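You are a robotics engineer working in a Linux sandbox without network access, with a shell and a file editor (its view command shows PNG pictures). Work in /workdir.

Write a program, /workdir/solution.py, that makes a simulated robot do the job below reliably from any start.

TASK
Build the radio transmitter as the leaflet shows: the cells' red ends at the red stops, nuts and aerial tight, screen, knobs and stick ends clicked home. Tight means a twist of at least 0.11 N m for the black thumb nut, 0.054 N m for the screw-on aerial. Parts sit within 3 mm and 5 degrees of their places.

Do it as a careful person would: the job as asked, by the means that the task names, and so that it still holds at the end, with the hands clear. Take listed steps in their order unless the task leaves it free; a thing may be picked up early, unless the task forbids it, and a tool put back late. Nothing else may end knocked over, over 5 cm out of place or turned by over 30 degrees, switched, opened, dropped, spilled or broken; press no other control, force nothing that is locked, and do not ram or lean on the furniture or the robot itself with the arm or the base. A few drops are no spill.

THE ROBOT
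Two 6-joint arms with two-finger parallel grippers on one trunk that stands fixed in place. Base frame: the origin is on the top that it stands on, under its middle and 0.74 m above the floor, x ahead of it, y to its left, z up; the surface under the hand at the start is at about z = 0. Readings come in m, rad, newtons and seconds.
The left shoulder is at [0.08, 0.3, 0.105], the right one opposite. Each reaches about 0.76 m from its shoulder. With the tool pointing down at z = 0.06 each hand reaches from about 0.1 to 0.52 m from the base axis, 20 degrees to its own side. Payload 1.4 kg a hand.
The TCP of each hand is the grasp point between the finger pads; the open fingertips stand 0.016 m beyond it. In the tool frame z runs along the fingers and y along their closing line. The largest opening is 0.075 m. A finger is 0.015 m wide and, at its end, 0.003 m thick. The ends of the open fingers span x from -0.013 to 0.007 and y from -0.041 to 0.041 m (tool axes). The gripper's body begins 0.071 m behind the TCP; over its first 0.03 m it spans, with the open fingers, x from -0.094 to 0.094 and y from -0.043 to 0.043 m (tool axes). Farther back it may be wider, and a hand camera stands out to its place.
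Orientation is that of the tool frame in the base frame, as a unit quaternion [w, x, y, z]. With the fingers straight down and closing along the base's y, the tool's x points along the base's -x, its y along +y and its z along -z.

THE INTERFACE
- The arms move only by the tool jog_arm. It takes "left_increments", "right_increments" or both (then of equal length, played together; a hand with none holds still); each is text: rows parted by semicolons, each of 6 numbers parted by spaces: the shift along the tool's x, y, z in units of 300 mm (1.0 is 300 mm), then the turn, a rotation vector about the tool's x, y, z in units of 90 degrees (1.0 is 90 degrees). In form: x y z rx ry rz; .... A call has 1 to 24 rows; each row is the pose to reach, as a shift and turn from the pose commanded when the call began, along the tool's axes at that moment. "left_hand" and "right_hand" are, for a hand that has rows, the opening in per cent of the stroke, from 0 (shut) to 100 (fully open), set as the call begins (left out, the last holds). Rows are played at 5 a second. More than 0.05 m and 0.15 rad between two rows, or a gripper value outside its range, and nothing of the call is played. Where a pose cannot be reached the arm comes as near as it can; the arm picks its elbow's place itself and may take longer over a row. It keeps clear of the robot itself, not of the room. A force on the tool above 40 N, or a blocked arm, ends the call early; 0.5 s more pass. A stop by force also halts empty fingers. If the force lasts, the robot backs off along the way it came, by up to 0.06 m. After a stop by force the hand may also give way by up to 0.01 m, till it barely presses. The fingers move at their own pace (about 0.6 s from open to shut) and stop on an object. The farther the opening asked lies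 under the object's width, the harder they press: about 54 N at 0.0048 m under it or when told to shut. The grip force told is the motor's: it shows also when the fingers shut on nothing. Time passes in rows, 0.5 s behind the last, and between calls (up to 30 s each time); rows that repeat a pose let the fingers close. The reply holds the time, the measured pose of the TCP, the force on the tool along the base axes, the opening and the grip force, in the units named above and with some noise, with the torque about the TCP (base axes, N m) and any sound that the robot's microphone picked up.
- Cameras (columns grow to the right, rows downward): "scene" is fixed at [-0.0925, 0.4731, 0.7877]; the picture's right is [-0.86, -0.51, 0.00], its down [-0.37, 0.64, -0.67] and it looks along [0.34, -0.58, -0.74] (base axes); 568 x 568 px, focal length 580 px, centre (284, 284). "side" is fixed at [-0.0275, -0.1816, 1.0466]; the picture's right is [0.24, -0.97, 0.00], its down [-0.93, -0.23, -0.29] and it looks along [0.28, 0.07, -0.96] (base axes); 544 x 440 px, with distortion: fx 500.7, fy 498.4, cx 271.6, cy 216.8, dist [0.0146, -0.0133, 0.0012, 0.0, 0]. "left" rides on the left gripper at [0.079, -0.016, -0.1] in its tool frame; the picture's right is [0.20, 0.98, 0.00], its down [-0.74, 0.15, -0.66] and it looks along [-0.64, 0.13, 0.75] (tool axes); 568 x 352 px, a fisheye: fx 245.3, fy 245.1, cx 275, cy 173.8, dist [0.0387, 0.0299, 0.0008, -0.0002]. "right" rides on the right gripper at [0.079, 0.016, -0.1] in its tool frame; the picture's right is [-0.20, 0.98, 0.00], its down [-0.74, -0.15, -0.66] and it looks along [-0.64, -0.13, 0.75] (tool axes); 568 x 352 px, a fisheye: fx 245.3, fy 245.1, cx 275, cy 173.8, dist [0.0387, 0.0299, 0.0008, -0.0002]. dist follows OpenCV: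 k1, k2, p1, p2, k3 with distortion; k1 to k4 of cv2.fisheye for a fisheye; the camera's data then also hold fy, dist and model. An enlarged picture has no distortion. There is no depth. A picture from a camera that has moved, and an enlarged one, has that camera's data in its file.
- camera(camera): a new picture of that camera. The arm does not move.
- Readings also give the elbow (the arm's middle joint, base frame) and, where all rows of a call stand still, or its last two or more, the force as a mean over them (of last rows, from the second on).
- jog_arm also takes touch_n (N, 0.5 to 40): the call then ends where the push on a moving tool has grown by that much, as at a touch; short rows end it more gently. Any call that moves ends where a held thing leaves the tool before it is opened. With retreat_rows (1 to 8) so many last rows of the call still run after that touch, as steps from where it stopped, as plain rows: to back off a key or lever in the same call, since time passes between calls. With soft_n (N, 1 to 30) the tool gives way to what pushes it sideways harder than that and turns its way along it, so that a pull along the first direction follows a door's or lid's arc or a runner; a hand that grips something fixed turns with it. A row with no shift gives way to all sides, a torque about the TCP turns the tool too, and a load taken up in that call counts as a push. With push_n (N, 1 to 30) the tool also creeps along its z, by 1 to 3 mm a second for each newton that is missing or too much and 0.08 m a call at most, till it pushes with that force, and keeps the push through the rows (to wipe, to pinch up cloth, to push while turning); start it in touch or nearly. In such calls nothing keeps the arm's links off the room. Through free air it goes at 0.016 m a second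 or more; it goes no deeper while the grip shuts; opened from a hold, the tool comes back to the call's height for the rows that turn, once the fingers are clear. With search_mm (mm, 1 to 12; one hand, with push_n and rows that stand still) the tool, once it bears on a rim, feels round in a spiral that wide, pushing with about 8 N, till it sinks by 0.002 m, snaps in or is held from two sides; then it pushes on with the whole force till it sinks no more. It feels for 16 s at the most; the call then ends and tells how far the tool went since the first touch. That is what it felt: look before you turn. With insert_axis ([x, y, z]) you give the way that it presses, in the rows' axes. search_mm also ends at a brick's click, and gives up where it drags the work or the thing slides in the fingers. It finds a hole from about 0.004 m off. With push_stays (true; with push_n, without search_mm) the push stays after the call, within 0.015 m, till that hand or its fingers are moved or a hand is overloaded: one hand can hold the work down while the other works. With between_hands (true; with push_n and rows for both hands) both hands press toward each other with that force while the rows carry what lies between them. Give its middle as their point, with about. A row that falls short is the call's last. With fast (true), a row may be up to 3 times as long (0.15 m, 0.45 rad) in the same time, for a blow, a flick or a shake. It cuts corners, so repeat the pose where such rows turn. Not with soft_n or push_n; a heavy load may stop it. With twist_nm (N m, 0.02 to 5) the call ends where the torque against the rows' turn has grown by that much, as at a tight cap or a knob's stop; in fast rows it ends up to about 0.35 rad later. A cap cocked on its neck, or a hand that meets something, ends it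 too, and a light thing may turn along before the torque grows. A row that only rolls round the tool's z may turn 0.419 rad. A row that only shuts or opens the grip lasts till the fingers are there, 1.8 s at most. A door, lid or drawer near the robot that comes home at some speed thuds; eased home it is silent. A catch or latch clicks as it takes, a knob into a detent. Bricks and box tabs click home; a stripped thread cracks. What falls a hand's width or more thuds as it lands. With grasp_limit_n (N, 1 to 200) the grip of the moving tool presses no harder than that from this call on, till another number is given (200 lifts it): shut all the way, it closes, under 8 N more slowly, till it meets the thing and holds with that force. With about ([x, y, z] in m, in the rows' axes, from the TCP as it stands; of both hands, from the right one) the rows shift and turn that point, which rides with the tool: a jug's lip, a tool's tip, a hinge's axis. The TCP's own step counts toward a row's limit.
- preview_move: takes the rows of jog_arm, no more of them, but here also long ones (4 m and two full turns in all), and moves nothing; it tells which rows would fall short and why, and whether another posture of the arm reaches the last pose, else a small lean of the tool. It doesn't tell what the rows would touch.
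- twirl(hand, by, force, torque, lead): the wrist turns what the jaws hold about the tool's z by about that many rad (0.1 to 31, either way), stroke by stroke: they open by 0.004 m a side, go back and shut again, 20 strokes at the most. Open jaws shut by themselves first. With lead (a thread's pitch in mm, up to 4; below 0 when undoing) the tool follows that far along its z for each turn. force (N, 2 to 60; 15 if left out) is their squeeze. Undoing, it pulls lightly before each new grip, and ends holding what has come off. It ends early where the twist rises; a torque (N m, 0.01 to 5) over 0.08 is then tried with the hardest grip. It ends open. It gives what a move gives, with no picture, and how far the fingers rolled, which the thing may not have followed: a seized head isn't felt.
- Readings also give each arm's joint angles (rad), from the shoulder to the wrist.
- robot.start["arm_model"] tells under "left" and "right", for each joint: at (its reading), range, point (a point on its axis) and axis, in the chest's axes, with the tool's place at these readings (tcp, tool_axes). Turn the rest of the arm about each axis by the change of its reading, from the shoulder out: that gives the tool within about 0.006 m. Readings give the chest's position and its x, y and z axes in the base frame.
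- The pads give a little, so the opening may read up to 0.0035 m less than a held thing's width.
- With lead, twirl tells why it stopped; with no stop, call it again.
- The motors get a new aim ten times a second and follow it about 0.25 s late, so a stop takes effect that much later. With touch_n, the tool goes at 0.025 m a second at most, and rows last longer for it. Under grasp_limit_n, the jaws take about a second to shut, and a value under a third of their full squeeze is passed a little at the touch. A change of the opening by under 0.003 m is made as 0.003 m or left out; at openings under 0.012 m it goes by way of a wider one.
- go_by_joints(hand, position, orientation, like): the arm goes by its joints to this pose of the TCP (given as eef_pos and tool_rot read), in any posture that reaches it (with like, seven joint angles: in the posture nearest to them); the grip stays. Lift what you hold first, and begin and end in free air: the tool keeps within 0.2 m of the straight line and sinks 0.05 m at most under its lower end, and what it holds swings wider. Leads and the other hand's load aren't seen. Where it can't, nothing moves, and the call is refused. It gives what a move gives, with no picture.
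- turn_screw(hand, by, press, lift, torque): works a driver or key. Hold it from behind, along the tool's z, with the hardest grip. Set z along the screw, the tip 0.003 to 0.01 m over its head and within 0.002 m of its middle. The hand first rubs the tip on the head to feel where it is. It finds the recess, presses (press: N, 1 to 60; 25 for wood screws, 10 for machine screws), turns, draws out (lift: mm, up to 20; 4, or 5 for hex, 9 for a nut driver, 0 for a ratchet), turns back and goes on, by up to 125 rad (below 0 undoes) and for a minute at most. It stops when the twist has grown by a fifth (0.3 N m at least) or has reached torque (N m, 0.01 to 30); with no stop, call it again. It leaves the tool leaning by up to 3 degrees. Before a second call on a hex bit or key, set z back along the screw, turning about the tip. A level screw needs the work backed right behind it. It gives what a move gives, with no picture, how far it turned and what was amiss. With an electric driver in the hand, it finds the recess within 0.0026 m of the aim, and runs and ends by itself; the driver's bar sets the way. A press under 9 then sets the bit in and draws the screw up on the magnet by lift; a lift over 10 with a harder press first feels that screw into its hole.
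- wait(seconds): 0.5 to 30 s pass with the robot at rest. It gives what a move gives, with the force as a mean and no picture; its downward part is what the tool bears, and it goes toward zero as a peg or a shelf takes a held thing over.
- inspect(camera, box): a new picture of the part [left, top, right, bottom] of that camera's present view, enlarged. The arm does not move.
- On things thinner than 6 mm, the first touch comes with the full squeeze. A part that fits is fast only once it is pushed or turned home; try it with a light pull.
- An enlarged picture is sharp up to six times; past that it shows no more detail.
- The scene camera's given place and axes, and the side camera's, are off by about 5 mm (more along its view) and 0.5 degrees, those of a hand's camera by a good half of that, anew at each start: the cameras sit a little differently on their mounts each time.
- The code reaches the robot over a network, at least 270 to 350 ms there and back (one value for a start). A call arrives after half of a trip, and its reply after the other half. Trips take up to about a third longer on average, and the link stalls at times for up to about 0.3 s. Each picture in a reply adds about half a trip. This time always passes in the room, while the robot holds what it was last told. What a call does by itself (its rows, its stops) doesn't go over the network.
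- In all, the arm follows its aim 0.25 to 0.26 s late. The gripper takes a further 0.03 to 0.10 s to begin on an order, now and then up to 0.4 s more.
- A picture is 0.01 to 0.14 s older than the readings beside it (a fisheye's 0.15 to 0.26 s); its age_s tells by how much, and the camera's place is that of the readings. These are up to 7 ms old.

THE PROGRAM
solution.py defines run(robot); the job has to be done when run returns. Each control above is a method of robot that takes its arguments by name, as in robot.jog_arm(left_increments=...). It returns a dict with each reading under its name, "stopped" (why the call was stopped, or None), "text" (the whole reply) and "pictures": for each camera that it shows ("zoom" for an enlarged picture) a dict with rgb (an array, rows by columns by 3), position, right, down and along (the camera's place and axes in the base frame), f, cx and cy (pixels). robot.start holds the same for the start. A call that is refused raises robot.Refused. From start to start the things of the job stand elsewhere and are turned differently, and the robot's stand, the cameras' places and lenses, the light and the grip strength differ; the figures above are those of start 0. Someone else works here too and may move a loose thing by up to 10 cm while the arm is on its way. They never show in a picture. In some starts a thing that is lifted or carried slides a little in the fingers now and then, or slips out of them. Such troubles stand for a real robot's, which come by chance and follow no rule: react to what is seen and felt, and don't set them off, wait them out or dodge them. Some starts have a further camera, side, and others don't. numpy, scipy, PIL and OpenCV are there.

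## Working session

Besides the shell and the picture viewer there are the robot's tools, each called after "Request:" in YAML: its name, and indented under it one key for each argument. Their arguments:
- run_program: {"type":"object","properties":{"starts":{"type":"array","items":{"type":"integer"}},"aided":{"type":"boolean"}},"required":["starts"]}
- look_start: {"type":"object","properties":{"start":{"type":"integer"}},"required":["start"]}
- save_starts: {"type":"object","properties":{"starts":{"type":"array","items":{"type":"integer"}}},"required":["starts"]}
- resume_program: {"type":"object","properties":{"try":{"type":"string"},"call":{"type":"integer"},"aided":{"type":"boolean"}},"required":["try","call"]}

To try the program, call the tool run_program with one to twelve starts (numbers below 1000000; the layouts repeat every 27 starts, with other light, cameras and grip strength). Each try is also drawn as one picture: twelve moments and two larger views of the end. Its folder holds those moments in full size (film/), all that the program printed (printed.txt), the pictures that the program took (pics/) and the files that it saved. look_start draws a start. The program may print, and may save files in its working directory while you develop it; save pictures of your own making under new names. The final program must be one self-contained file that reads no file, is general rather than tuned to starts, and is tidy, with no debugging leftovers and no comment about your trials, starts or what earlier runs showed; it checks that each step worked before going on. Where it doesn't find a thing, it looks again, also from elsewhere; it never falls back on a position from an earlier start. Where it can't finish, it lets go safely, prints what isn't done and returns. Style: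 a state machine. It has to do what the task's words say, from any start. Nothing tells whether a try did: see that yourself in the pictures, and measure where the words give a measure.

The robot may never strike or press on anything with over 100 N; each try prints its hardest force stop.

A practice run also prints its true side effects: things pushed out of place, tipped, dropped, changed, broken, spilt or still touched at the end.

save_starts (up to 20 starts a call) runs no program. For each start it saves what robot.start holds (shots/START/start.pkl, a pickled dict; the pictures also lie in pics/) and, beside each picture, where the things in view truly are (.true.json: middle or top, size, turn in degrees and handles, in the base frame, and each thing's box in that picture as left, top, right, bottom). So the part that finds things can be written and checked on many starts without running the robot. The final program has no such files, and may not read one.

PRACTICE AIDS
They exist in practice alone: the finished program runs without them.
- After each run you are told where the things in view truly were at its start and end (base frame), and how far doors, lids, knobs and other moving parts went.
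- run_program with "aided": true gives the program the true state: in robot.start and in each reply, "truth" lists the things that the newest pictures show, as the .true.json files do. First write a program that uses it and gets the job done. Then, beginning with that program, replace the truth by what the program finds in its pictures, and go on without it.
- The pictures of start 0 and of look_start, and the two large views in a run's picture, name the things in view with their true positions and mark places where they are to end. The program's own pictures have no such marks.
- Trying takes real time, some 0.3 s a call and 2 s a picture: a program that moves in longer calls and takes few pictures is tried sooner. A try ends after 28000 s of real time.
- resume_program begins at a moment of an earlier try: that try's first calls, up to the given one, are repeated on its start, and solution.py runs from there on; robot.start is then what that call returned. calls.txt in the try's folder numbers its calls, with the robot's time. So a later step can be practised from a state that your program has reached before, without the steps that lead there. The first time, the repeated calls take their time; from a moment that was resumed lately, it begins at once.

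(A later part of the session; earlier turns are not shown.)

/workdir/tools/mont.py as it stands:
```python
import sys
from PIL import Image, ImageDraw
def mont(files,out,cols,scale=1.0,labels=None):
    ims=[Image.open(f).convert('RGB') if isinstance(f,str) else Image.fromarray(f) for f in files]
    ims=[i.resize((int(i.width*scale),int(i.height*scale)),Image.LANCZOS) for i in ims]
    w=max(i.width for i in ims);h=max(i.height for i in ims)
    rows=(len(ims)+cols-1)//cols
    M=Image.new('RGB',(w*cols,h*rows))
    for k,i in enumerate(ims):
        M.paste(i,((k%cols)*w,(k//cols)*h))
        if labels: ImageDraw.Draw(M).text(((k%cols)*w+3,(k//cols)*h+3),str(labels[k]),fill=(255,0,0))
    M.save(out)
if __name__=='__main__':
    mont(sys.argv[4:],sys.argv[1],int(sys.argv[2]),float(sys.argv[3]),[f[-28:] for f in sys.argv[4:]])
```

```bash
cd /workdir; cat src/a_head.py src/b_shapes.py src/d_vision.py
```

```text
"""Builds the radio transmitter of the leaflet with two arms and their hand cameras."""
import itertools

import cv2
import numpy as np
from scipy.spatial.transform import Rotation

cv2.setNumThreads(1)
MM = 0.001
DEG = np.pi / 180
UP = np.array([0.0, 0.0, 1.0])


# ---------------------------------------------------------------- rigid motions

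def rot(vector):
    return cv2.Rodrigues(np.asarray(vector, float))[0]


def rot_x(angle):
    c, s = np.cos(angle), np.sin(angle)
    return np.array([[1, 0, 0], [0, c, -s], [0, s, c]])


def rot_y(angle):
    c, s = np.cos(angle), np.sin(angle)
    return np.array([[c, 0, s], [0, 1, 0], [-s, 0, c]])


def rot_z(angle):
    c, s = np.cos(angle), np.sin(angle)
    return np.array([[c, -s, 0], [s, c, 0], [0, 0, 1]])


def rotvec(matrix):
    return Rotation.from_matrix(matrix).as_rotvec()


def frame(turn=None, place=(0, 0, 0)):
    pose = np.eye(4)
    pose[:3, 3] = place
    if turn is not None:
        pose[:3, :3] = turn
    return pose


def inverse(pose):
    return frame(pose[:3, :3].T, -pose[:3, :3].T @ pose[:3, 3])


def carry(pose, points):
    return np.asarray(points) @ pose[:3, :3].T + pose[:3, 3]


def shifted(pose, shift):
    return frame(pose[:3, :3], pose[:3, 3] + shift)


def nudged(pose, step):
    """The pose shifted by step[:3] and turned by step[3:] about its own origin, in the outer axes."""
    return frame(rot(step[3:]) @ pose[:3, :3], pose[:3, 3] + step[:3])


def gap(pose, other):
    """The step that takes other to pose."""
    return np.r_[pose[:3, 3] - other[:3, 3], rotvec(pose[:3, :3] @ other[:3, :3].T)]


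def norm(vectors):
    return np.linalg.norm(vectors, axis=-1)


def unit(vectors):
    return vectors / np.maximum(norm(vectors), 1e-12)[..., None]


def wrap(angle):
    return (angle + np.pi) % (2 * np.pi) - np.pi


def heading(vector):
    return np.arctan2(vector[1], vector[0])


# ---------------------------------------------------------------- shapes (drawn in mm, kept in m)

def oblong(x, y, z, length, width, radius=0.0):
    corners = []
    for quarter, (sx, sy) in enumerate(((1, 1), (-1, 1), (-1, -1), (1, -1))):
        for angle in (quarter + np.linspace(0, 1, 5 if radius else 1)) * np.pi / 2:
            corners.append([x + sx * (length / 2 - radius) + radius * np.cos(angle),
                            y + sy * (width / 2 - radius) + radius * np.sin(angle), z])
    return np.array(corners) * MM


def circle(x, y, z, diameter, corners=20):
    angles = np.arange(corners) * 2 * np.pi / corners
    radius = diameter / 2 * (1 + (np.pi / corners) ** 2 / 3)
    return np.c_[x + radius * np.cos(angles), y + radius * np.sin(angles), np.full(corners, z)] * MM


class Solid:
    """A convex body lofted through outlines that have equally many corners, the lowest first."""

    def __init__(self, rings, colour, lines=True):
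        self.rings, self.colour, self.lines = np.array(rings), colour, lines
        low, high = self.rings[:-1], self.rings[1:]
        self.sides = unit(np.cross(np.roll(high, -1, 1) - low, high - np.roll(low, -1, 1)))
        first, last = self.rings[0], self.rings[-1]
        self.ends = unit(np.array([-np.cross(first - first.mean(0), np.roll(first, -1, 0) - first.mean(0)).sum(0),
                                   np.cross(last - last.mean(0), np.roll(last, -1, 0) - last.mean(0)).sum(0)]))
        self.corners = self.rings.reshape(-1, 3)
        self.normals = np.vstack([self.sides.reshape(-1, 3), self.ends])
        self.offsets = (self.corners @ self.normals.T).max(0)
        self.middle = (self.corners.min(0) + self.corners.max(0)) / 2
        self.radius = norm(self.corners - self.middle).max()

    def moved(self, pose):
        return Solid(carry(pose, self.rings), self.colour, self.lines)

    def edges(self):
        """Rows of start, end and the two neighbouring normals; these are zero where the edge is sharp."""
        count = self.rings.shape[1]
        faces = np.concatenate([np.tile(self.ends[0], (1, count, 1)), self.sides, np.tile(self.ends[1], (1, count, 1))])
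        around = np.concatenate([self.rings, np.roll(self.rings, -1, 1), faces[:-1], faces[1:]], 2)
        upward = np.concatenate([self.rings[:-1], self.rings[1:], np.roll(self.sides, 1, 1), self.sides], 2)
        rows = np.vstack([around.reshape(-1, 12), upward.reshape(-1, 12)])
        rows[(rows[:, 6:9] * rows[:, 9:]).sum(1) < 0.8, 6:] = 0
        return rows

    def faces(self):
        low, high = self.rings[:-1], self.rings[1:]
        quads = np.stack([low, np.roll(low, -1, 1), np.roll(high, -1, 1), high], 2).reshape(-1, 4, 3)
        return list(quads) + [self.rings[0], self.rings[-1]]


class Mark:
    """An outline on a face, filled with a colour or not."""

    def __init__(self, outline, colour=None, lines=True):
        self.outline, self.colour, self.lines = outline, colour, lines

    def moved(self, pose):
        return Mark(carry(pose, self.outline), self.colour, self.lines)

    def edges(self):
        return np.c_[self.outline, np.roll(self.outline, -1, 0), np.zeros((len(self.outline), 6))]


def block(x, y, foot, top, length, width, colour, radius=0.0, lines=True):
    return Solid([oblong(x, y, z, length, width, radius) for z in (foot, top)], colour, lines)


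def rod(x, y, colour, *steps, lines=True):
    """A round body through the given pairs of height and diameter."""
    return Solid([circle(x, y, z, diameter) for z, diameter in steps], colour, lines)


def fence(x, y, foot, top, length, width, wall, colour):
    """Four walls round a pocket, given by their outer size."""
    walls = [block(x + side * (length - wall) / 2, y, foot, top, wall, width, colour, lines=False) for side in (-1, 1)]
    walls += [block(x, y + side * (width - wall) / 2, foot, top, length, wall, colour, lines=False) for side in (-1, 1)]
    return walls + [Mark(oblong(x, y, top, length - inset, width - inset)) for inset in (0, 2 * wall)]


def hidden(solids, points, eye):
    """Tells for each point whether a solid lies between it and the eye."""
    blocked = np.zeros(len(points), bool)
    rays = points - eye
    directions = unit(rays)
    for solid in solids:
        towards = solid.middle - eye
        near = np.flatnonzero((towards @ towards - (directions @ towards) ** 2 < solid.radius ** 2) & ~blocked)
        if len(near):
            rate = rays[near] @ solid.normals.T
            rate[np.abs(rate) < 1e-12] = 1e-12
            crossing = (solid.offsets - 0.12 * MM - solid.normals @ eye) / rate
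            enters = np.where(rate < 0, crossing, 0).max(1)
            leaves = np.where(rate > 0, crossing, 1).min(1)
            blocked[near] = enters < np.minimum(leaves, 1)
    return blocked


def depth_in(solids, points):
    """How deep the deepest of the points lies in a solid; below zero it is the clearance."""
    deepest = -0.05
    for solid in solids:
        near = points[norm(points - solid.middle) < solid.radius - deepest]
        if len(near):
            deepest = max(deepest, (solid.offsets - near @ solid.normals.T).min(1).max())
    return deepest


class Shape:
    """Solids and marks, with points strewn along their edges."""

    def __init__(self, pieces, pitch=1.0):
        self.pieces = pieces
        self.solids = [piece for piece in pieces if isinstance(piece, Solid)]
        self.corners = np.vstack([solid.corners for solid in self.solids])
        self.low, self.high = self.corners.min(0), self.corners.max(0)
        self.middle = (self.low + self.high) / 2
        self.box = np.array(list(itertools.product(*zip(self.low, self.high))))
        self.edges = np.vstack([piece.edges() for piece in pieces if piece.lines])
        counts = np.maximum(np.rint(norm(self.edges[:, 3:6] - self.edges[:, :3]) / (pitch * MM)), 1).astype(int)
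        self.owner = np.repeat(np.arange(len(counts)), counts)
        self.share = np.concatenate([(np.arange(count) + 0.5) / count for count in counts])
        rows = self.edges[self.owner]
        self.points = rows[:, :3] + (rows[:, 3:6] - rows[:, :3]) * self.share[:, None]
        self.tangents = unit(rows[:, 3:6] - rows[:, :3])
        self.flanks = rows[:, 6:].reshape(-1, 2, 3)

    def visible(self, eye):
        """The numbers of the edge points that show from the eye."""
        facing = (self.flanks * (eye - self.points)[:, None]).sum(2)
        shown = np.flatnonzero(facing[:, 0] * facing[:, 1] <= 0)
        return shown[~hidden(self.solids, self.points[shown], eye)]


# ---------------------------------------------------------------- pictures and edge fitting

class Picture:
    """A picture with its lens; pose is the camera's place in the base frame."""

    def __init__(self, data):
        self.rgb = np.asarray(data["rgb"])
        axes = Rotation.from_matrix(np.array([data["right"], data["down"], data["along"]]).T).as_matrix()
        self.pose = frame(axes, data["position"])
        self.focal = np.array([data["f"], data.get("fy") or data["f"]], float)
        self.centre = np.array([data["cx"], data["cy"]], float) - 0.5
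        self.size = np.array(self.rgb.shape[1::-1])
        self.model = data.get("model")
        self.dist = data.get("dist")
        self.tones = cv2.GaussianBlur(np.log(self.rgb.astype(np.float32) + 25), (0, 0), 1.0)

    def bend(self, angle):
        """The distance from the centre, in focal lengths, of a ray at that angle from the axis."""
        if self.model == "fisheye":
            return angle * (1 + sum(k * angle ** (2 * i + 2) for i, k in enumerate(self.dist)))
        slope = np.tan(np.minimum(angle, 1.5))
        if self.dist is None:
            return slope
        square = np.minimum(slope, 1.2) ** 2
        return slope * (1 + self.dist[0] * square + self.dist[1] * square ** 2)

    def project(self, points):
        seen = (points - self.pose[:3, 3]) @ self.pose[:3, :3]
        across = np.maximum(norm(seen[..., :2]), 1e-9)
        spread = self.bend(np.minimum(np.arctan2(across, seen[..., 2]), 1.6)) / across
        return seen[..., :2] * spread[..., None] * self.focal + self.centre

    def rays(self, pixels):
        flat = (np.asarray(pixels, float) - self.centre) / self.focal
        spread = np.maximum(norm(flat), 1e-9)
        angles = np.linspace(0, 1.45, 1500)
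        angle = np.interp(spread, self.bend(angles), angles)
        seen = np.concatenate([flat * (np.sin(angle) / spread)[..., None], np.cos(angle)[..., None]], -1)
        return seen @ self.pose[:3, :3].T

    def on_level(self, pixels, height):
        rays = self.rays(pixels)
        return self.pose[:3, 3] + rays * ((height - self.pose[2, 3]) / np.minimum(rays[..., 2:], -0.05))

    def holds(self, pixels, margin=2):
        return np.all((pixels >= margin) & (pixels <= self.size - 1 - margin), -1)

    @staticmethod
    def sample(image, pixels):
        grid = pixels.reshape(-1, pixels.shape[-2], 2).astype(np.float32)
        found = cv2.remap(image, grid, None, cv2.INTER_LINEAR, borderMode=cv2.BORDER_REPLICATE)
        return found.reshape(pixels.shape[:-1] + image.shape[2:])


class Outline:
    """The edge points of a shape that should show in a picture, given what stands in front of it."""

    def __init__(self, picture, shape, pose, screens=(), most=700):
        self.picture = picture
        eye = picture.pose[:3, 3]
        shown = shape.visible(carry(inverse(pose), eye))
        shown = shown[picture.holds(picture.project(carry(pose, shape.points[shown])), 4)]
        for solids, place in screens:
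            local = inverse(place)
            shown = shown[~hidden(solids, carry(local @ pose, shape.points[shown]), carry(local, eye))]
        sight = unit(carry(inverse(pose), eye) - shape.points[shown])
        shown = shown[np.abs((sight * shape.tangents[shown]).sum(1)) < 0.96]
        if len(shown) > most:
            shown = shown[np.linspace(0, len(shown) - 1, most).astype(int)]
        self.numbers, self.points, self.tangents = shown, shape.points[shown], shape.tangents[shown]

    def drawn(self, pose):
        """The pixels of the points and the normals of their edges."""
        pixels = self.picture.project(carry(pose, self.points))
        along = unit(self.picture.project(carry(pose, self.points + self.tangents * 0.2 * MM)) - pixels)
        return pixels, along[:, ::-1] * [1, -1]

    def rates(self, pose, normals):
        """How far each point moves across its edge, in pixels, for a step of the pose."""
        places = carry(pose, self.points)
        pixels = self.picture.project(places)
        slopes = np.stack([((self.picture.project(places + axis * 1e-5) - pixels) * normals).sum(1) / 1e-5
                           for axis in np.eye(3)], 1)
        return np.c_[slopes, np.cross(places - pose[:3, 3], slopes)]

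    def steps(self, pixels, normals, reach):
        """The places and strengths of the steps of tone that lie across each edge point."""
        across = np.arange(-reach - 2, reach + 3)
        along = normals[:, ::-1] * [1, -1]
        grid = (pixels[:, None, None] + np.array([-1.5, 0, 1.5])[:, None, None] * along[:, None, None]
                + across[:, None] * normals[:, None, None])
        profile = self.picture.sample(self.picture.tones, grid).mean(1)
        slope = np.sqrt(((profile[:, 2:] - profile[:, :-2]) ** 2).mean(2)) / 2
        before, here, after = slope[:, :-2], slope[:, 1:-1], slope[:, 2:]
        peak = (here >= before) & (here > after) & (here > 0.008)
        places = across[2:-2] + 0.5 * (before - after) / np.minimum(before - 2 * here + after, -1e-9)
        return np.where(peak, places, 1e3), np.where(peak, here, 0)


class Fit:
    """A pose fitted to the edges in one picture, with the share of edge points met and what they tell."""

    def __init__(self, picture, shape, pose, spread, screens=(), reaches=(8, 4, 2)):
        self.picture, self.pose, self.score, self.count = picture, pose, 0.0, 0
        self.weight = np.zeros((6, 6))
        prior = np.diag(np.asarray(spread, float) ** -2) if np.ndim(spread) == 1 else np.linalg.inv(spread)
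        for reach in reaches:
            outline = Outline(picture, shape, self.pose, screens)
            self.count = len(outline.points)
            if self.count < 12:
                self.score = 0.0
                return
            pixels, normals = outline.drawn(self.pose)
            rates = outline.rates(self.pose, normals)
            places, strengths = outline.steps(pixels, normals, reach + 1)
            worth = np.sqrt(np.minimum(strengths / 0.05, 1))
            behind, step = gap(self.pose, pose), np.zeros(6)
            for width in np.geomspace(reach * 0.6, max(reach * 0.25, 0.7), 6):
                misses = places - (rates @ step)[:, None]
                pull = worth * np.exp(-0.5 * (misses / width) ** 2)
                weights = pull.sum(1)
                aims = (pull * places).sum(1) / np.maximum(weights, 1e-9)
                weights = np.minimum(weights, 1) / (width ** 2 * max(6.0, self.count / 25))
                self.weight = rates.T @ (rates * weights[:, None])
                step = np.linalg.solve(self.weight + prior, rates.T @ (weights * aims) - prior @ behind)
            self.pose = nudged(self.pose, step)
        misses = places - (rates @ step)[:, None]
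        self.met = (worth * np.exp(-0.5 * (misses / 1.2) ** 2)).max(1)
        self.score, self.outline = float(self.met.mean()), outline


def slide(picture, shape, pose, reach, screens=()):
    """The pose shifted across the view, by up to reach pixels, to where its edges meet most contrast."""
    outline = Outline(picture, shape, pose, screens, most=300)
    if len(outline.points) < 12:
        return pose, 0.0
    pixels, normals = outline.drawn(pose)
    if not hasattr(picture, "contrast"):
        across, down = (cv2.Sobel(picture.tones, cv2.CV_32F, *order, scale=1 / 8) for order in ((1, 0), (0, 1)))
        picture.contrast = []
        for angle in np.arange(8) * np.pi / 8:
            along, aside = (np.sqrt(((across * np.cos(a) + down * np.sin(a)) ** 2).mean(2, dtype=np.float32))
                            for a in (angle, angle + np.pi / 2))
            strength = np.clip((along - aside - 0.004) / 0.03, 0, 1).astype(np.float32)
            picture.contrast.append(cv2.GaussianBlur(cv2.dilate(strength, np.ones((3, 3))), (0, 0), 1.0))
    total = np.zeros((2 * reach + 1, 2 * reach + 1), np.float32)
    bins = np.rint(np.arctan2(normals[:, 1], normals[:, 0]) / np.pi * 8).astype(int) % 8
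    for (u, v), number in zip(np.rint(pixels).astype(int), bins):
        left, top = max(u - reach, 0), max(v - reach, 0)
        patch = picture.contrast[number][top:v + reach + 1, left:u + reach + 1]
        total[top - v + reach:, left - u + reach:][:patch.shape[0], :patch.shape[1]] += patch
    row, column = np.unravel_index(total.argmax(), total.shape)
    eye, middle = picture.pose[:3, 3], carry(pose, outline.points.mean(0))
    moved = eye + picture.rays(picture.project(middle) + [column - reach, row - reach]) * norm(middle - eye)
    return shifted(pose, moved - middle), float(total.max()) / len(pixels)
```

```bash
cd /workdir; cat src/dev.py tools/lib.py tools/shellfit.py
```

```text
"""development helpers (kinematics, crude motion, cameras)"""
import numpy as np, pickle, cv2, time
from scipy.spatial.transform import Rotation as Rot
np.set_printoptions(precision=4, suppress=True, linewidth=170)
def rot(v): return cv2.Rodrigues(np.asarray(v, float))[0]
def rvec(R): return Rot.from_matrix(R).as_rotvec()
def Rx(a): return rot([a, 0, 0])
def Ry(a): return rot([0, a, 0])
def Rz(a): return rot([0, 0, a])
def T(R=None, p=(0, 0, 0)):
    M = np.eye(4); M[:3, 3] = p
    if R is not None: M[:3, :3] = R
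    return M
def inv(M): return T(M[:3, :3].T, -M[:3, :3].T @ M[:3, 3])
def ap(M, P): return np.asarray(P) @ M[:3, :3].T + M[:3, 3]
DOWN = np.diag([-1., 1, -1])
BASE = {'left': np.array([.06, .3, .105]), 'right': np.array([.06, -.3, .105])}
LIM = np.array([[-2.58, 2.58], [-1.536, 2.059], [.035, 3.054], [-1.536, 1.536], [-1.536, 1.536], [-2.059, 2.059]])
def fk(h, q, all=False):
    F = [T(Rz(q[0]), BASE[h])]
    F.append(F[-1] @ T(Ry(q[1]), (.02, 0, 0)))
    F.append(F[-1] @ T(Ry(q[2]), (0, 0, .264)))
    F.append(F[-1] @ T(Ry(q[3]), (-.06, 0, .245)))
    F.append(F[-1] @ T(Rx(q[4]), (0, 0, .074)))
    F.append(F[-1] @ T(Rz(q[5])))
    F.append(F[-1] @ T(None, (.044, 0, .1664)))
    return F if all else F[-1]
def ik(h, M):
    R = M[:3, :3]; W = M[:3, 3] - R @ [.044, 0, .1664] - BASE[h]
    q0 = np.arctan2(W[1], W[0]); S = Rz(-q0) @ R
    q4 = -np.arcsin(np.clip(S[1, 2], -1, 1)); pitch = np.arctan2(S[0, 2], S[2, 2]) % (2 * np.pi)
    q5 = np.arctan2(S[1, 0], S[1, 1])
    r = np.hypot(W[0], W[1]) - .02 - .074 * np.sin(pitch); z = W[2] - .074 * np.cos(pitch)
    L2 = np.hypot(.06, .245); c = (r * r + z * z - .264 ** 2 - L2 ** 2) / (2 * .264 * L2)
    if abs(c) > 1: return None
    e = np.arccos(c); q1 = np.arctan2(r, z) - np.arctan2(L2 * np.sin(e), .264 + L2 * c); q2 = e + np.arctan2(.06, .245)
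    return np.array([q0, q1, q2, pitch - q1 - q2, q4, q5])
def okq(q, m=.03): return q is not None and np.all(q > LIM[:, 0] + m) and np.all(q < LIM[:, 1] - m)
MOUNT = {'left': T(rot(np.radians([-34.35, -27.96, 74.71])), (.07856, -.0164, -.10085)), 'right': T(rot(np.radians([-29.475, -36.265, 96.816])), (.07876, .0165, -.10014))}
def campose(p): 
    R = np.array([p['right'], p['down'], p['along']]).T; u, _, v = np.linalg.svd(R)
    return T(u @ v, p['position'])
def project(p, P, C=None):
    X = ap(inv(campose(p) if C is None else C), np.atleast_2d(P)); x = X[:, :2] / X[:, 2:]
    if p.get('model') == 'fisheye':
        r = np.maximum(np.hypot(X[:, 0], X[:, 1]), 1e-9); t = np.arctan2(r, X[:, 2]); k = p['dist']
        x = X[:, :2] * (t * (1 + k[0] * t**2 + k[1] * t**4 + k[2] * t**6 + k[3] * t**8) / r)[:, None]
    elif p.get('model') == 'radial':
        r2 = (x ** 2).sum(1)[:, None]; k = p['dist']; x = x * (1 + k[0] * r2 + k[1] * r2 ** 2)
    return x * [p['f'], p.get('fy', p['f'])] + [p['cx'], p['cy']]
class Bot:
    def __init__(s, robot):
        s.robot = robot; s.r = robot.start; s.log = []
    def pose(s, h):
        q = s.r[h + '_tool_rot']
        return T(Rot.from_quat([q[1], q[2], q[3], q[0]]).as_matrix(), s.r[h + '_eef_pos'])
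    def rows(s, h, Ms, **k):
        I = inv(s.pose(h)); out = []
        for M in Ms:
            D = I @ M; out.append(' '.join('%.6f' % v for v in np.r_[D[:3, 3] / .3, rvec(D[:3, :3]) / (np.pi / 2)]))
        s.r = s.robot.jog_arm(**{h + '_increments': ';'.join(out)}, **k); return s.r
    def line(s, h, M, step=.04, **k):
        A = s.pose(h); w = rvec(A[:3, :3].T @ M[:3, :3]); d = M[:3, 3] - A[:3, 3]
        n = int(max(1, np.ceil(np.linalg.norm(d) / step), np.ceil(np.linalg.norm(w) / .14)))
        return s.rows(h, [T(A[:3, :3] @ rot(w * i / n), A[:3, 3] + d * i / n) for i in range(1, n + 1)], **k)
    def joints(s, h, M):
        q = Rot.from_matrix(M[:3, :3]).as_quat()
        s.r = s.robot.go_by_joints(hand=h, position=M[:3, 3].tolist(), orientation=[q[3], q[0], q[1], q[2]]); return s.r
    def zoom(s, cam, uv, half, tag=None):
        r = s.robot.inspect(camera=cam, box=[int(uv[0] - half), int(uv[1] - half), int(uv[0] + half), int(uv[1] + half)])
        p = r['pictures']['zoom']; p['cam'] = cam; p['tag'] = tag; p['reading'] = {k: v for k, v in s.r.items() if k not in ('pictures', 'text', 'truth')}
        s.log.append(p); return p
    def shot(s, cam, tag=None):
        p = s.robot.camera(camera=cam)['pictures'][cam]; p['cam'] = cam; p['tag'] = tag; p['reading'] = {k: v for k, v in s.r.items() if k not in ('pictures', 'text', 'truth')}
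        s.log.append(p); return p
    def save(s): pickle.dump(s.log, open('log.pkl', 'wb'))
def box_for(p, P, C=None, pad=4):
    uv = project(p, P, C); H, W = p['rgb'].shape[:2]
    lo = uv.min(0) - pad; hi = uv.max(0) + pad
    c = (lo + hi) / 2; half = np.maximum((hi - lo) / 2, 40)
    lo = np.clip(c - half, 0, [W - 20, H - 20]); hi = np.clip(c + half, 20, [W, H])
    return [int(lo[0]), int(lo[1]), int(hi[0]), int(hi[1])]
def corners(t):
    s = np.array(t['size']) / 2
    return np.array(t['centre']) + np.array([[i, j, k] for i in (-1, 1) for j in (-1, 1) for k in (-1, 1)]) * s @ Rz(np.radians(t['yaw'])).T
def zoombox(b, cam, box, tag=None):
    p = b.robot.inspect(camera=cam, box=box)['pictures']['zoom']; p['cam'] = cam; p['tag'] = tag; p['box'] = box
    p['reading'] = {k: v for k, v in b.r.items() if k not in ('pictures', 'text', 'truth')}
    b.log.append(p); return p
import pickle,sys,glob,time
sys.path.insert(0,'/workdir/tools')
for f in sorted(glob.glob('/workdir/src/[a-y]_*.py')): exec(compile(open(f).read(),f,'exec'))
from mont import mont
np.set_printoptions(precision=3,suppress=True,linewidth=170)
def overlay(pic,shape,pose,screens=(),im=None,col=(0,255,0),up=1,gain=1.0):
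    if im is None:
        im=cv2.resize((255*(pic.rgb/255.)**(1/gain)).astype(np.uint8),None,fx=up,fy=up,interpolation=cv2.INTER_CUBIC)
    o=Outline(pic,shape,pose,screens,5000)
    if len(o.points):
        px,_=o.drawn(pose)
        for u,v in np.rint((px+.5)*up-.5).astype(int): im[max(v,0):v+1+(up>1),max(u,0):u+1+(up>1)]=col
    return im
def tpose(t): return frame(rot_z(t['yaw']*DEG),t['centre'][:2]+[t['foot_top_z'][0]])
def save(name,im): cv2.imwrite(name,np.ascontiguousarray(im[...,::-1]))
def geomfit(build,P,views,free,iters=6,pitch=1.0,spread=(.01,.01,.01,.1,.1,.1),sig=.7,reach=(6,4,3,3,2,2)):
    """views: list of [picture,pose,screens,(spread,pose0)]; refines P[free] and poses jointly"""
    P=dict(P);P0=dict(P)
    for it in range(iters):
        S=Shape(build(P),pitch);dE=[]
        for k in free:
            Q=dict(P);Q[k]+=.01
            E=np.vstack([p.edges() for p in build(Q) if p.lines])[S.owner]
            dE.append((E[:,:3]+(E[:,3:6]-E[:,:3])*S.share[:,None]-S.points)/.01)
        dE=np.array(dE);n=len(free);H=np.eye(n)/2**2;g=-np.array([P[k]-P0[k] for k in free])/2**2;sc=[]
        R=reach[min(it,len(reach)-1)]
        for v in views:
            sp,p0=(v[3] if len(v)>3 else (spread,v[1]))
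            f=Fit(v[0],S,v[1],np.array(sp)*(1 if len(v)<=3 else .3),v[2],(R,R,2));v[1]=f.pose;sc.append(f.score)
            if f.score<.3: continue
            o=Outline(v[0],S,f.pose,v[2],3000);px,nr=o.drawn(f.pose);J=o.rates(f.pose,nr);pl,st=o.steps(px,nr,R+1)
            pull=np.sqrt(np.minimum(st/.05,1))*np.exp(-.5*(pl/(R*.45))**2);w=pull.sum(1);a=(pull*pl).sum(1)/np.maximum(w,1e-9);w=np.minimum(w,1)/10
            G=np.einsum('nk,pnk->np',J[:,:3]@f.pose[:3,:3],dE[:,o.numbers])
            pr=np.diag(np.array(sp)**-2.);A=J.T@(J*w[:,None])+pr;B=J.T@(G*w[:,None]);bj=J.T@(w*a)-pr@gap(f.pose,p0)
            H+=G.T@(G*w[:,None])-B.T@np.linalg.solve(A,B);g+=G.T@(w*a)-B.T@np.linalg.solve(A,bj)
        d=np.linalg.solve(H,g)
        for k,x in zip(free,d): P[k]+=x*1.3
    sd=np.sqrt(np.diag(np.linalg.inv(H)))
    print(' '.join(f'{k}={P[k]:.2f}({s:.2f})' for k,s in zip(free,sd)),'score',np.mean(sc).round(3),len(sc))
    return P
from lib import *
def build(P):
    g=type('g',(),P);c='dark'
    L=[block(0,0,0,g.floor,170,140,c,g.rad,lines=False),Mark(oblong(0,0,0,170,140,g.rad)),Mark(oblong(0,0,g.rim,170,140,g.rad)),Mark(oblong(0,0,g.rim,170-2*g.wall,140-2*g.wall,g.rad-g.wall))]
    L+=[block(s*(85-g.wall/2),0,0,g.rim,g.wall,124,c,lines=False) for s in(-1,1)]+[block(0,s*(70-g.wall/2),0,g.rim,154,g.wall,c,lines=False) for s in(-1,1)]
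    for s in(-1,1):
        L+=fence(s*g.gx,g.gy,g.floor,g.gz,g.gs,g.gs,g.gw,c)+fence(s*g.tx,g.ty,g.floor,g.tz,g.ts,g.ts,g.tw,c)
        L+=[rod(s*g.sx,g.sy,c,(g.floor,g.sbd),(g.sbz,g.sbd)),rod(s*g.sx,g.sy,c,(g.sbz,g.sd),(g.stz,g.sd),(52,g.std))]
        for k in(-1,1):
            x=s*g.cx+k*g.ck
            L+=[block(x,g.cy,g.floor,g.cz,g.cl,2*g.cw,c)]+[block(x,g.cy+j*(g.cw+g.ct/2),g.floor,g.ch,g.cl,g.ct,c) for j in(-1,1)]
            L+=[block(s*g.cx+k*g.px,g.cy,g.floor,g.pz,g.pt,g.pw,'red' if k>0 else 'silver')]
    L+=fence(0,g.my,g.floor,g.mz,g.ml,g.mw,g.gw,c)
    for x in(g.b1,g.b2): L+=[rod(x,g.by,c,(g.floor,g.bd),(g.bz,g.bd)),rod(x,g.by,c,(g.bz,g.nd),(g.nz,g.nd),(g.nt,g.ntd))]
    return L
P=dict(floor=3,rad=13,rim=14,wall=3,gx=42,gy=14.5,gz=10,gs=49.3,gw=2.2,tx=60,ty=52.3,tz=13,ts=23.2,tw=2.2,sx=75,sy=-3.5,sbd=10,sbz=12,sd=5,stz=50,std=3,cx=35.5,ck=22,cy=-55,cz=9,cl=8,cw=9.5,ct=2,ch=20,px=34.2,pz=22,pt=2,pw=14,my=51,mz=10,ml=41.3,mw=29.3,b1=-40,b2=34,by=-28,bd=12.8,bz=12,nd=5,nz=17,nt=20,ntd=2.5)
if __name__=='__main__':
    S=Shape(build(P),1.5);V=[];ims=[]
    t0=time.time()
    for s in (1,6,7,10):
        for i,p in enumerate(pickle.load(open(f'/workdir/runs/006_start{s}/log.pkl','rb'))):
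            if p['tag']=='fingers': continue
            pic=Picture(p);M=tpose(p['tag']);best=None
            for yaw in (-4,0,4):
                m,sc=slide(pic,S,M@frame(rot_z(yaw*DEG)),70)
                f=Fit(pic,S,m,(.015,.015,.015,.08,.08,.08),(),(14,8,5,3,2))
                if best is None or f.score>best.score: best=f
            del pic.contrast
            V.append([s,i,best.pose,best.score])
            if s==1 and i in(12,13,15,17,40,41): ims.append(overlay(pic,S,best.pose,gain=1.5))
    print(time.time()-t0,np.array([v[3] for v in V]).round(2))
    pickle.dump(V,open('/workdir/view/shellviews.pkl','wb'))
    mont(ims,'/workdir/view/a.png',3)
```

```bash
cd /workdir; cat tools/armfit.py tools/mont.py tools/rect.py; cat solution.py; python -c "
import pickle
print({k:round(float(v),2) for k,v in pickle.load(open('view/shellP.pkl','rb')).items()})"; ls runs; ls runs/003_start1 runs/005_start1; nproc; free -g
```

```text
from lib import *
sys.path.insert(0,'/workdir/src')
import dev
from scipy.optimize import least_squares
O=pickle.load(open('/workdir/view/obs.pkl','rb'))
SC=np.array([1e3,1e3,1e3,57.3,57.3,57.3])
def rd(o):
    h=o['cam'];r=o['reading'];qq=r[h+'_tool_rot'];return frame(Rotation.from_quat(qq[1:]+qq[:1]).as_matrix(),r[h+'_eef_pos'])
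for s in (1,6,7,10):
  for h in('left','right'):
    A=[o for o in O if o['s']==s and o['cam']==h]
    G=np.array([gap(inverse(rd(o))@o['campose'],dev.MOUNT[h])*SC for o in A]);B=np.array([gap(o['campose']@inverse(dev.MOUNT[h]),rd(o))*SC for o in A])
    print(s,h,'tool',G.mean(0).round(2),G.std(0).round(2),'base',B.mean(0)[:3].round(2),B.std(0)[:3].round(2))
def grav(h,q):
    F=dev.fk(h,q,True);ms=[(1.47,carry(F[1],[0,0,.13])),(1.0,carry(F[2],[-.05,0,.12])),(.47,carry(F[3],[0,0,.05])),(.4,carry(F[4],[0,0,0.02])),(.7,carry(F[5],[0.01,0,.07]))]
    ax=[F[0][:3,2],F[1][:3,1],F[2][:3,1],F[3][:3,1],F[4][:3,0],F[5][:3,2]]
    return np.array([sum(np.cross(c-F[j][:3,3],[0,0,-9.81*m])@ax[j] for m,c in ms[max(j-1,0):]) for j in range(6)])
for mode in ('off','off+grav','off+grav+base'):
 print(mode)
 for s in (1,6,7,10):
  for h in('left','right'):
    A=[o for o in O if o['s']==s and o['cam']==h and o['score']>.68]
    Q=[dev.ik(h,o['campose']@inverse(dev.MOUNT[h])) for o in A];Tq=[grav(h,q) for q in Q]
    LW=[np.linalg.cholesky(np.linalg.inv(np.linalg.inv(o['W'])*.5+np.diag(np.array([.1,.1,.1,.03,.03,.03])/SC)**2)).T for o in A]
    def errs(x):
        E=[]
        for o,q,t in zip(A,Q,Tq):
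            qt=q+x[:6]*DEG+(x[12:18]*t*DEG if 'grav' in mode else 0)
            M=dev.fk(h,qt)
            if 'base' in mode: M=nudged(frame(None,dev.BASE[h]),x[21:27]/SC)@frame(None,-dev.BASE[h])@M
            C=M@nudged(dev.MOUNT[h],x[6:12]/SC)
            sh=nudged(o['truth'],np.array([x[18],x[19],0,0,0,x[20]])/SC)
            E.append(gap(o['campose']@inverse(C)@sh,o['pose']))
        return np.array(E)
    pr=np.r_[[3]*6,[3]*3,[.4]*3,[1]*6,.3,.3,.3,[3]*3,[1]*3]
    r=least_squares(lambda x:np.r_[np.concatenate([L@e for L,e in zip(LW,errs(x))]),x/pr],np.zeros(27),loss='soft_l1',f_scale=2)
    x=r.x;print(s,h[0],len(A),'rms',np.sqrt(((errs(x)*SC)**2).mean(0)).round(2),'off',x[:6].round(1),'mnt',x[6:12].round(1),x[13:17].round(2) if 'grav' in mode else '',x[21:].round(1) if 'base' in mode else '')
import sys
from PIL import Image, ImageDraw
def mont(files,out,cols,scale=1.0,labels=None):
    ims=[Image.open(f).convert('RGB') if isinstance(f,str) else Image.fromarray(f) for f in files]
    ims=[i.resize((int(i.width*scale),int(i.height*scale)),Image.LANCZOS) for i in ims]
    w=max(i.width for i in ims);h=max(i.height for i in ims)
    rows=(len(ims)+cols-1)//cols
    M=Image.new('RGB',(w*cols,h*rows))
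    for k,i in enumerate(ims):
        M.paste(i,((k%cols)*w,(k//cols)*h))
        if labels: ImageDraw.Draw(M).text(((k%cols)*w+3,(k//cols)*h+3),str(labels[k]),fill=(255,0,0))
    M.save(out)
if __name__=='__main__':
    mont(sys.argv[4:],sys.argv[1],int(sys.argv[2]),float(sys.argv[3]),[f[-28:] for f in sys.argv[4:]])
import sys; sys.path.insert(0,'/workdir/src')
from dev import *
def rectify(p,M,z,ext,ppm=8,C=None,gain=1.0,grid=10,plane='xy'):
    xs=np.arange(ext[0],ext[1],1/ppm);ys=np.arange(ext[3],ext[2],-1/ppm)
    X,Y=np.meshgrid(xs,ys);Z=np.full(X.size,z)
    P=(np.c_[X.ravel(),Y.ravel(),Z] if plane=='xy' else np.c_[X.ravel(),Z,Y.ravel()] if plane=='xz' else np.c_[Z,X.ravel(),Y.ravel()])/1000
    uv=project(p,ap(M,P),C).reshape(*X.shape,2).astype(np.float32)-.5
    im=cv2.remap(p['rgb'],uv[...,0],uv[...,1],cv2.INTER_CUBIC)
    im=(255*(im/255.)**(1/gain)).astype(np.uint8)
    o=im.copy()
    for x in range(int(np.ceil(ext[0]/grid))*grid,ext[1],grid):
        u=int((x-ext[0])*ppm);cv2.line(o,(u,0),(u,im.shape[0]),(0,255,255),1);cv2.putText(im,str(x),(u+2,12),0,.4,(255,0,0))
    for y in range(int(np.ceil(ext[2]/grid))*grid,ext[3],grid):
        v=int((ext[3]-y)*ppm);cv2.line(o,(0,v),(im.shape[1],v),(0,255,255),1);cv2.putText(im,str(y),(2,v-2),0,.4,(255,0,0))
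    return cv2.addWeighted(im,.75,o,.25,0)
def save(name,im): cv2.imwrite(name,im[...,::-1])
import sys; sys.path.insert(0, '/workdir/src')
from dev import *
def run(robot):
    b = Bot(robot); tr = robot.start['truth']; P0 = robot.start['pictures']
    rng = np.random.default_rng(int(tr[0]['centre'][1] * 1000) % 97)
    park = {h: T(Rz(s * 1.0) @ DOWN, BASE[h] * [1, 1, 0] + Rz(s * 1.0) @ [.25, 0, .13]) for h, s in (('left', 1), ('right', -1))}
    for h in BASE: b.joints(h, park[h])
    for h in BASE:
        for o in (100, 50, 25, 0, 100):
            b.rows(h, [b.pose(h)] * 5, **{h + '_hand': o})
            zoombox(b, h, [170, 80, 390, 300], 'fingers')
            if o == 0: b.shot(h, 'fingers')
    t = tr[0]; c = np.array(t['centre'])
    for cam in ('scene', 'side'):
        if cam in P0: zoombox(b, cam, box_for(P0[cam], corners(t)), t)
    for h in BASE:
        n = 0
        while n < 22:
            az = np.arctan2(*(c - BASE[h])[1::-1])
            R = rot(np.r_[rng.normal(0, .2 if n % 2 else .05, 2), 0]) @ Rz(az + rng.uniform(-2, 2)) @ DOWN
            d = rng.uniform(.2, .3); C = T(R) @ MOUNT[h]
            M = T(R, c + np.r_[rng.normal(0, .025, 2), 0] - d * (C[:3, 2] - .3 * C[:3, 1]) - C[:3, 3])
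            if M[2, 3] < .085 or M[0, 3] > .40 or np.hypot(*M[:2, 3]) < .2 or not okq(ik(h, M)): continue
            try:
                q0 = ik(h, b.pose(h)); q1 = ik(h, M); k = int(np.ceil(max(np.abs(q1 - q0).sum() / .12, 1)))
                path = [fk(h, q0 + (q1 - q0) * (i + 1) / k) for i in range(k)]
                if min(m[2, 3] for m in path) < .08 or max(m[0, 3] for m in path) > .43: continue
                for i in range(0, k, 24): b.rows(h, path[i:i + 24])
                b.r = robot.wait(seconds=.5)
                zoombox(b, h, box_for(P0[h], corners(t), b.pose(h) @ MOUNT[h], 12), t)
            except robot.Refused as e: print(str(e)[:80])
            n += 1
        up = b.pose(h); up[2, 3] += .03; b.line(h, up)
        b.joints(h, park[h])
    b.save()
{'floor': 3.31, 'rad': 13.8, 'rim': 17.35, 'wall': 3.14, 'gx': 42.0, 'gy': 13.97, 'gz': 12.39, 'gs': 49.38, 'gw': 2.18, 'tx': 59.97, 'ty': 51.95, 'tz': 15.45, 'ts': 23.25, 'tw': 2.25, 'sx': 74.44, 'sy': -2.99, 'sbd': 10.02, 'sbz': 16.95, 'sd': 4.88, 'stz': 48.44, 'std': 2.86, 'cx': 35.48, 'ck': 21.99, 'cy': -55.28, 'cz': 9.88, 'cl': 7.97, 'cw': 9.38, 'ct': 2.65, 'ch': 19.02, 'px': 34.26, 'pz': 22.73, 'pt': 2.49, 'pw': 14.19, 'my': 51.99, 'mz': 14.42, 'ml': 41.11, 'mw': 31.23, 'b1': -39.98, 'b2': 34.0, 'by': -28.02, 'bd': 12.62, 'bz': 12.76, 'nd': 4.15, 'nz': 16.77, 'nt': 19.28, 'ntd': 2.46}
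003_start1
004_start1
004_start2
004_start3
005_start1
006_start1
006_start10
006_start6
006_start7
runs/003_start1:
back.png
board.png
calls.txt
face.png
film
film.png
leaf.png
leaf1.png
leaf2.png
leaf3.png
leaf4.png
parts.png
parts2.png
pics
printed.txt
solution.py

runs/005_start1:
calls.txt
film
film.png
log.pkl
pics
printed.txt
solution.py
2
               total        used        free      shared  buff/cache   available
Mem:               3           0           3           0           0           3
Swap:              0           0           0
```

View /workdir/start0/pics/000_scene.png

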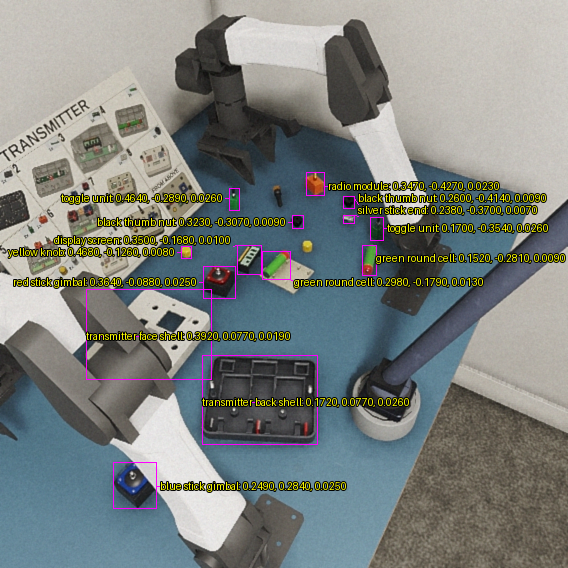

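```bash
cd /workdir; export OMP_NUM_THREADS=1 OPENBLAS_NUM_THREADS=1; python tools/mont.py view/a.png 3 1 runs/003_start1/{leaf1,leaf2,leaf3,leaf4,board,face}.png; cat > /tmp/v.py <<'E'
import sys; sys.path.insert(0,'/workdir/tools')
from lib import *
L=pickle.load(open('/workdir/runs/005_start1/log.pkl','rb'))
idx=[12,13,15,18,21,24,25,26,28]
mont([(255*(L[i]['rgb']/255.)**(1/1.4)).astype(np.uint8) for i in idx],'/workdir/view/b.png',3,0.9,idx)
E
python /tmp/v.py
```

```text
(no output)
```

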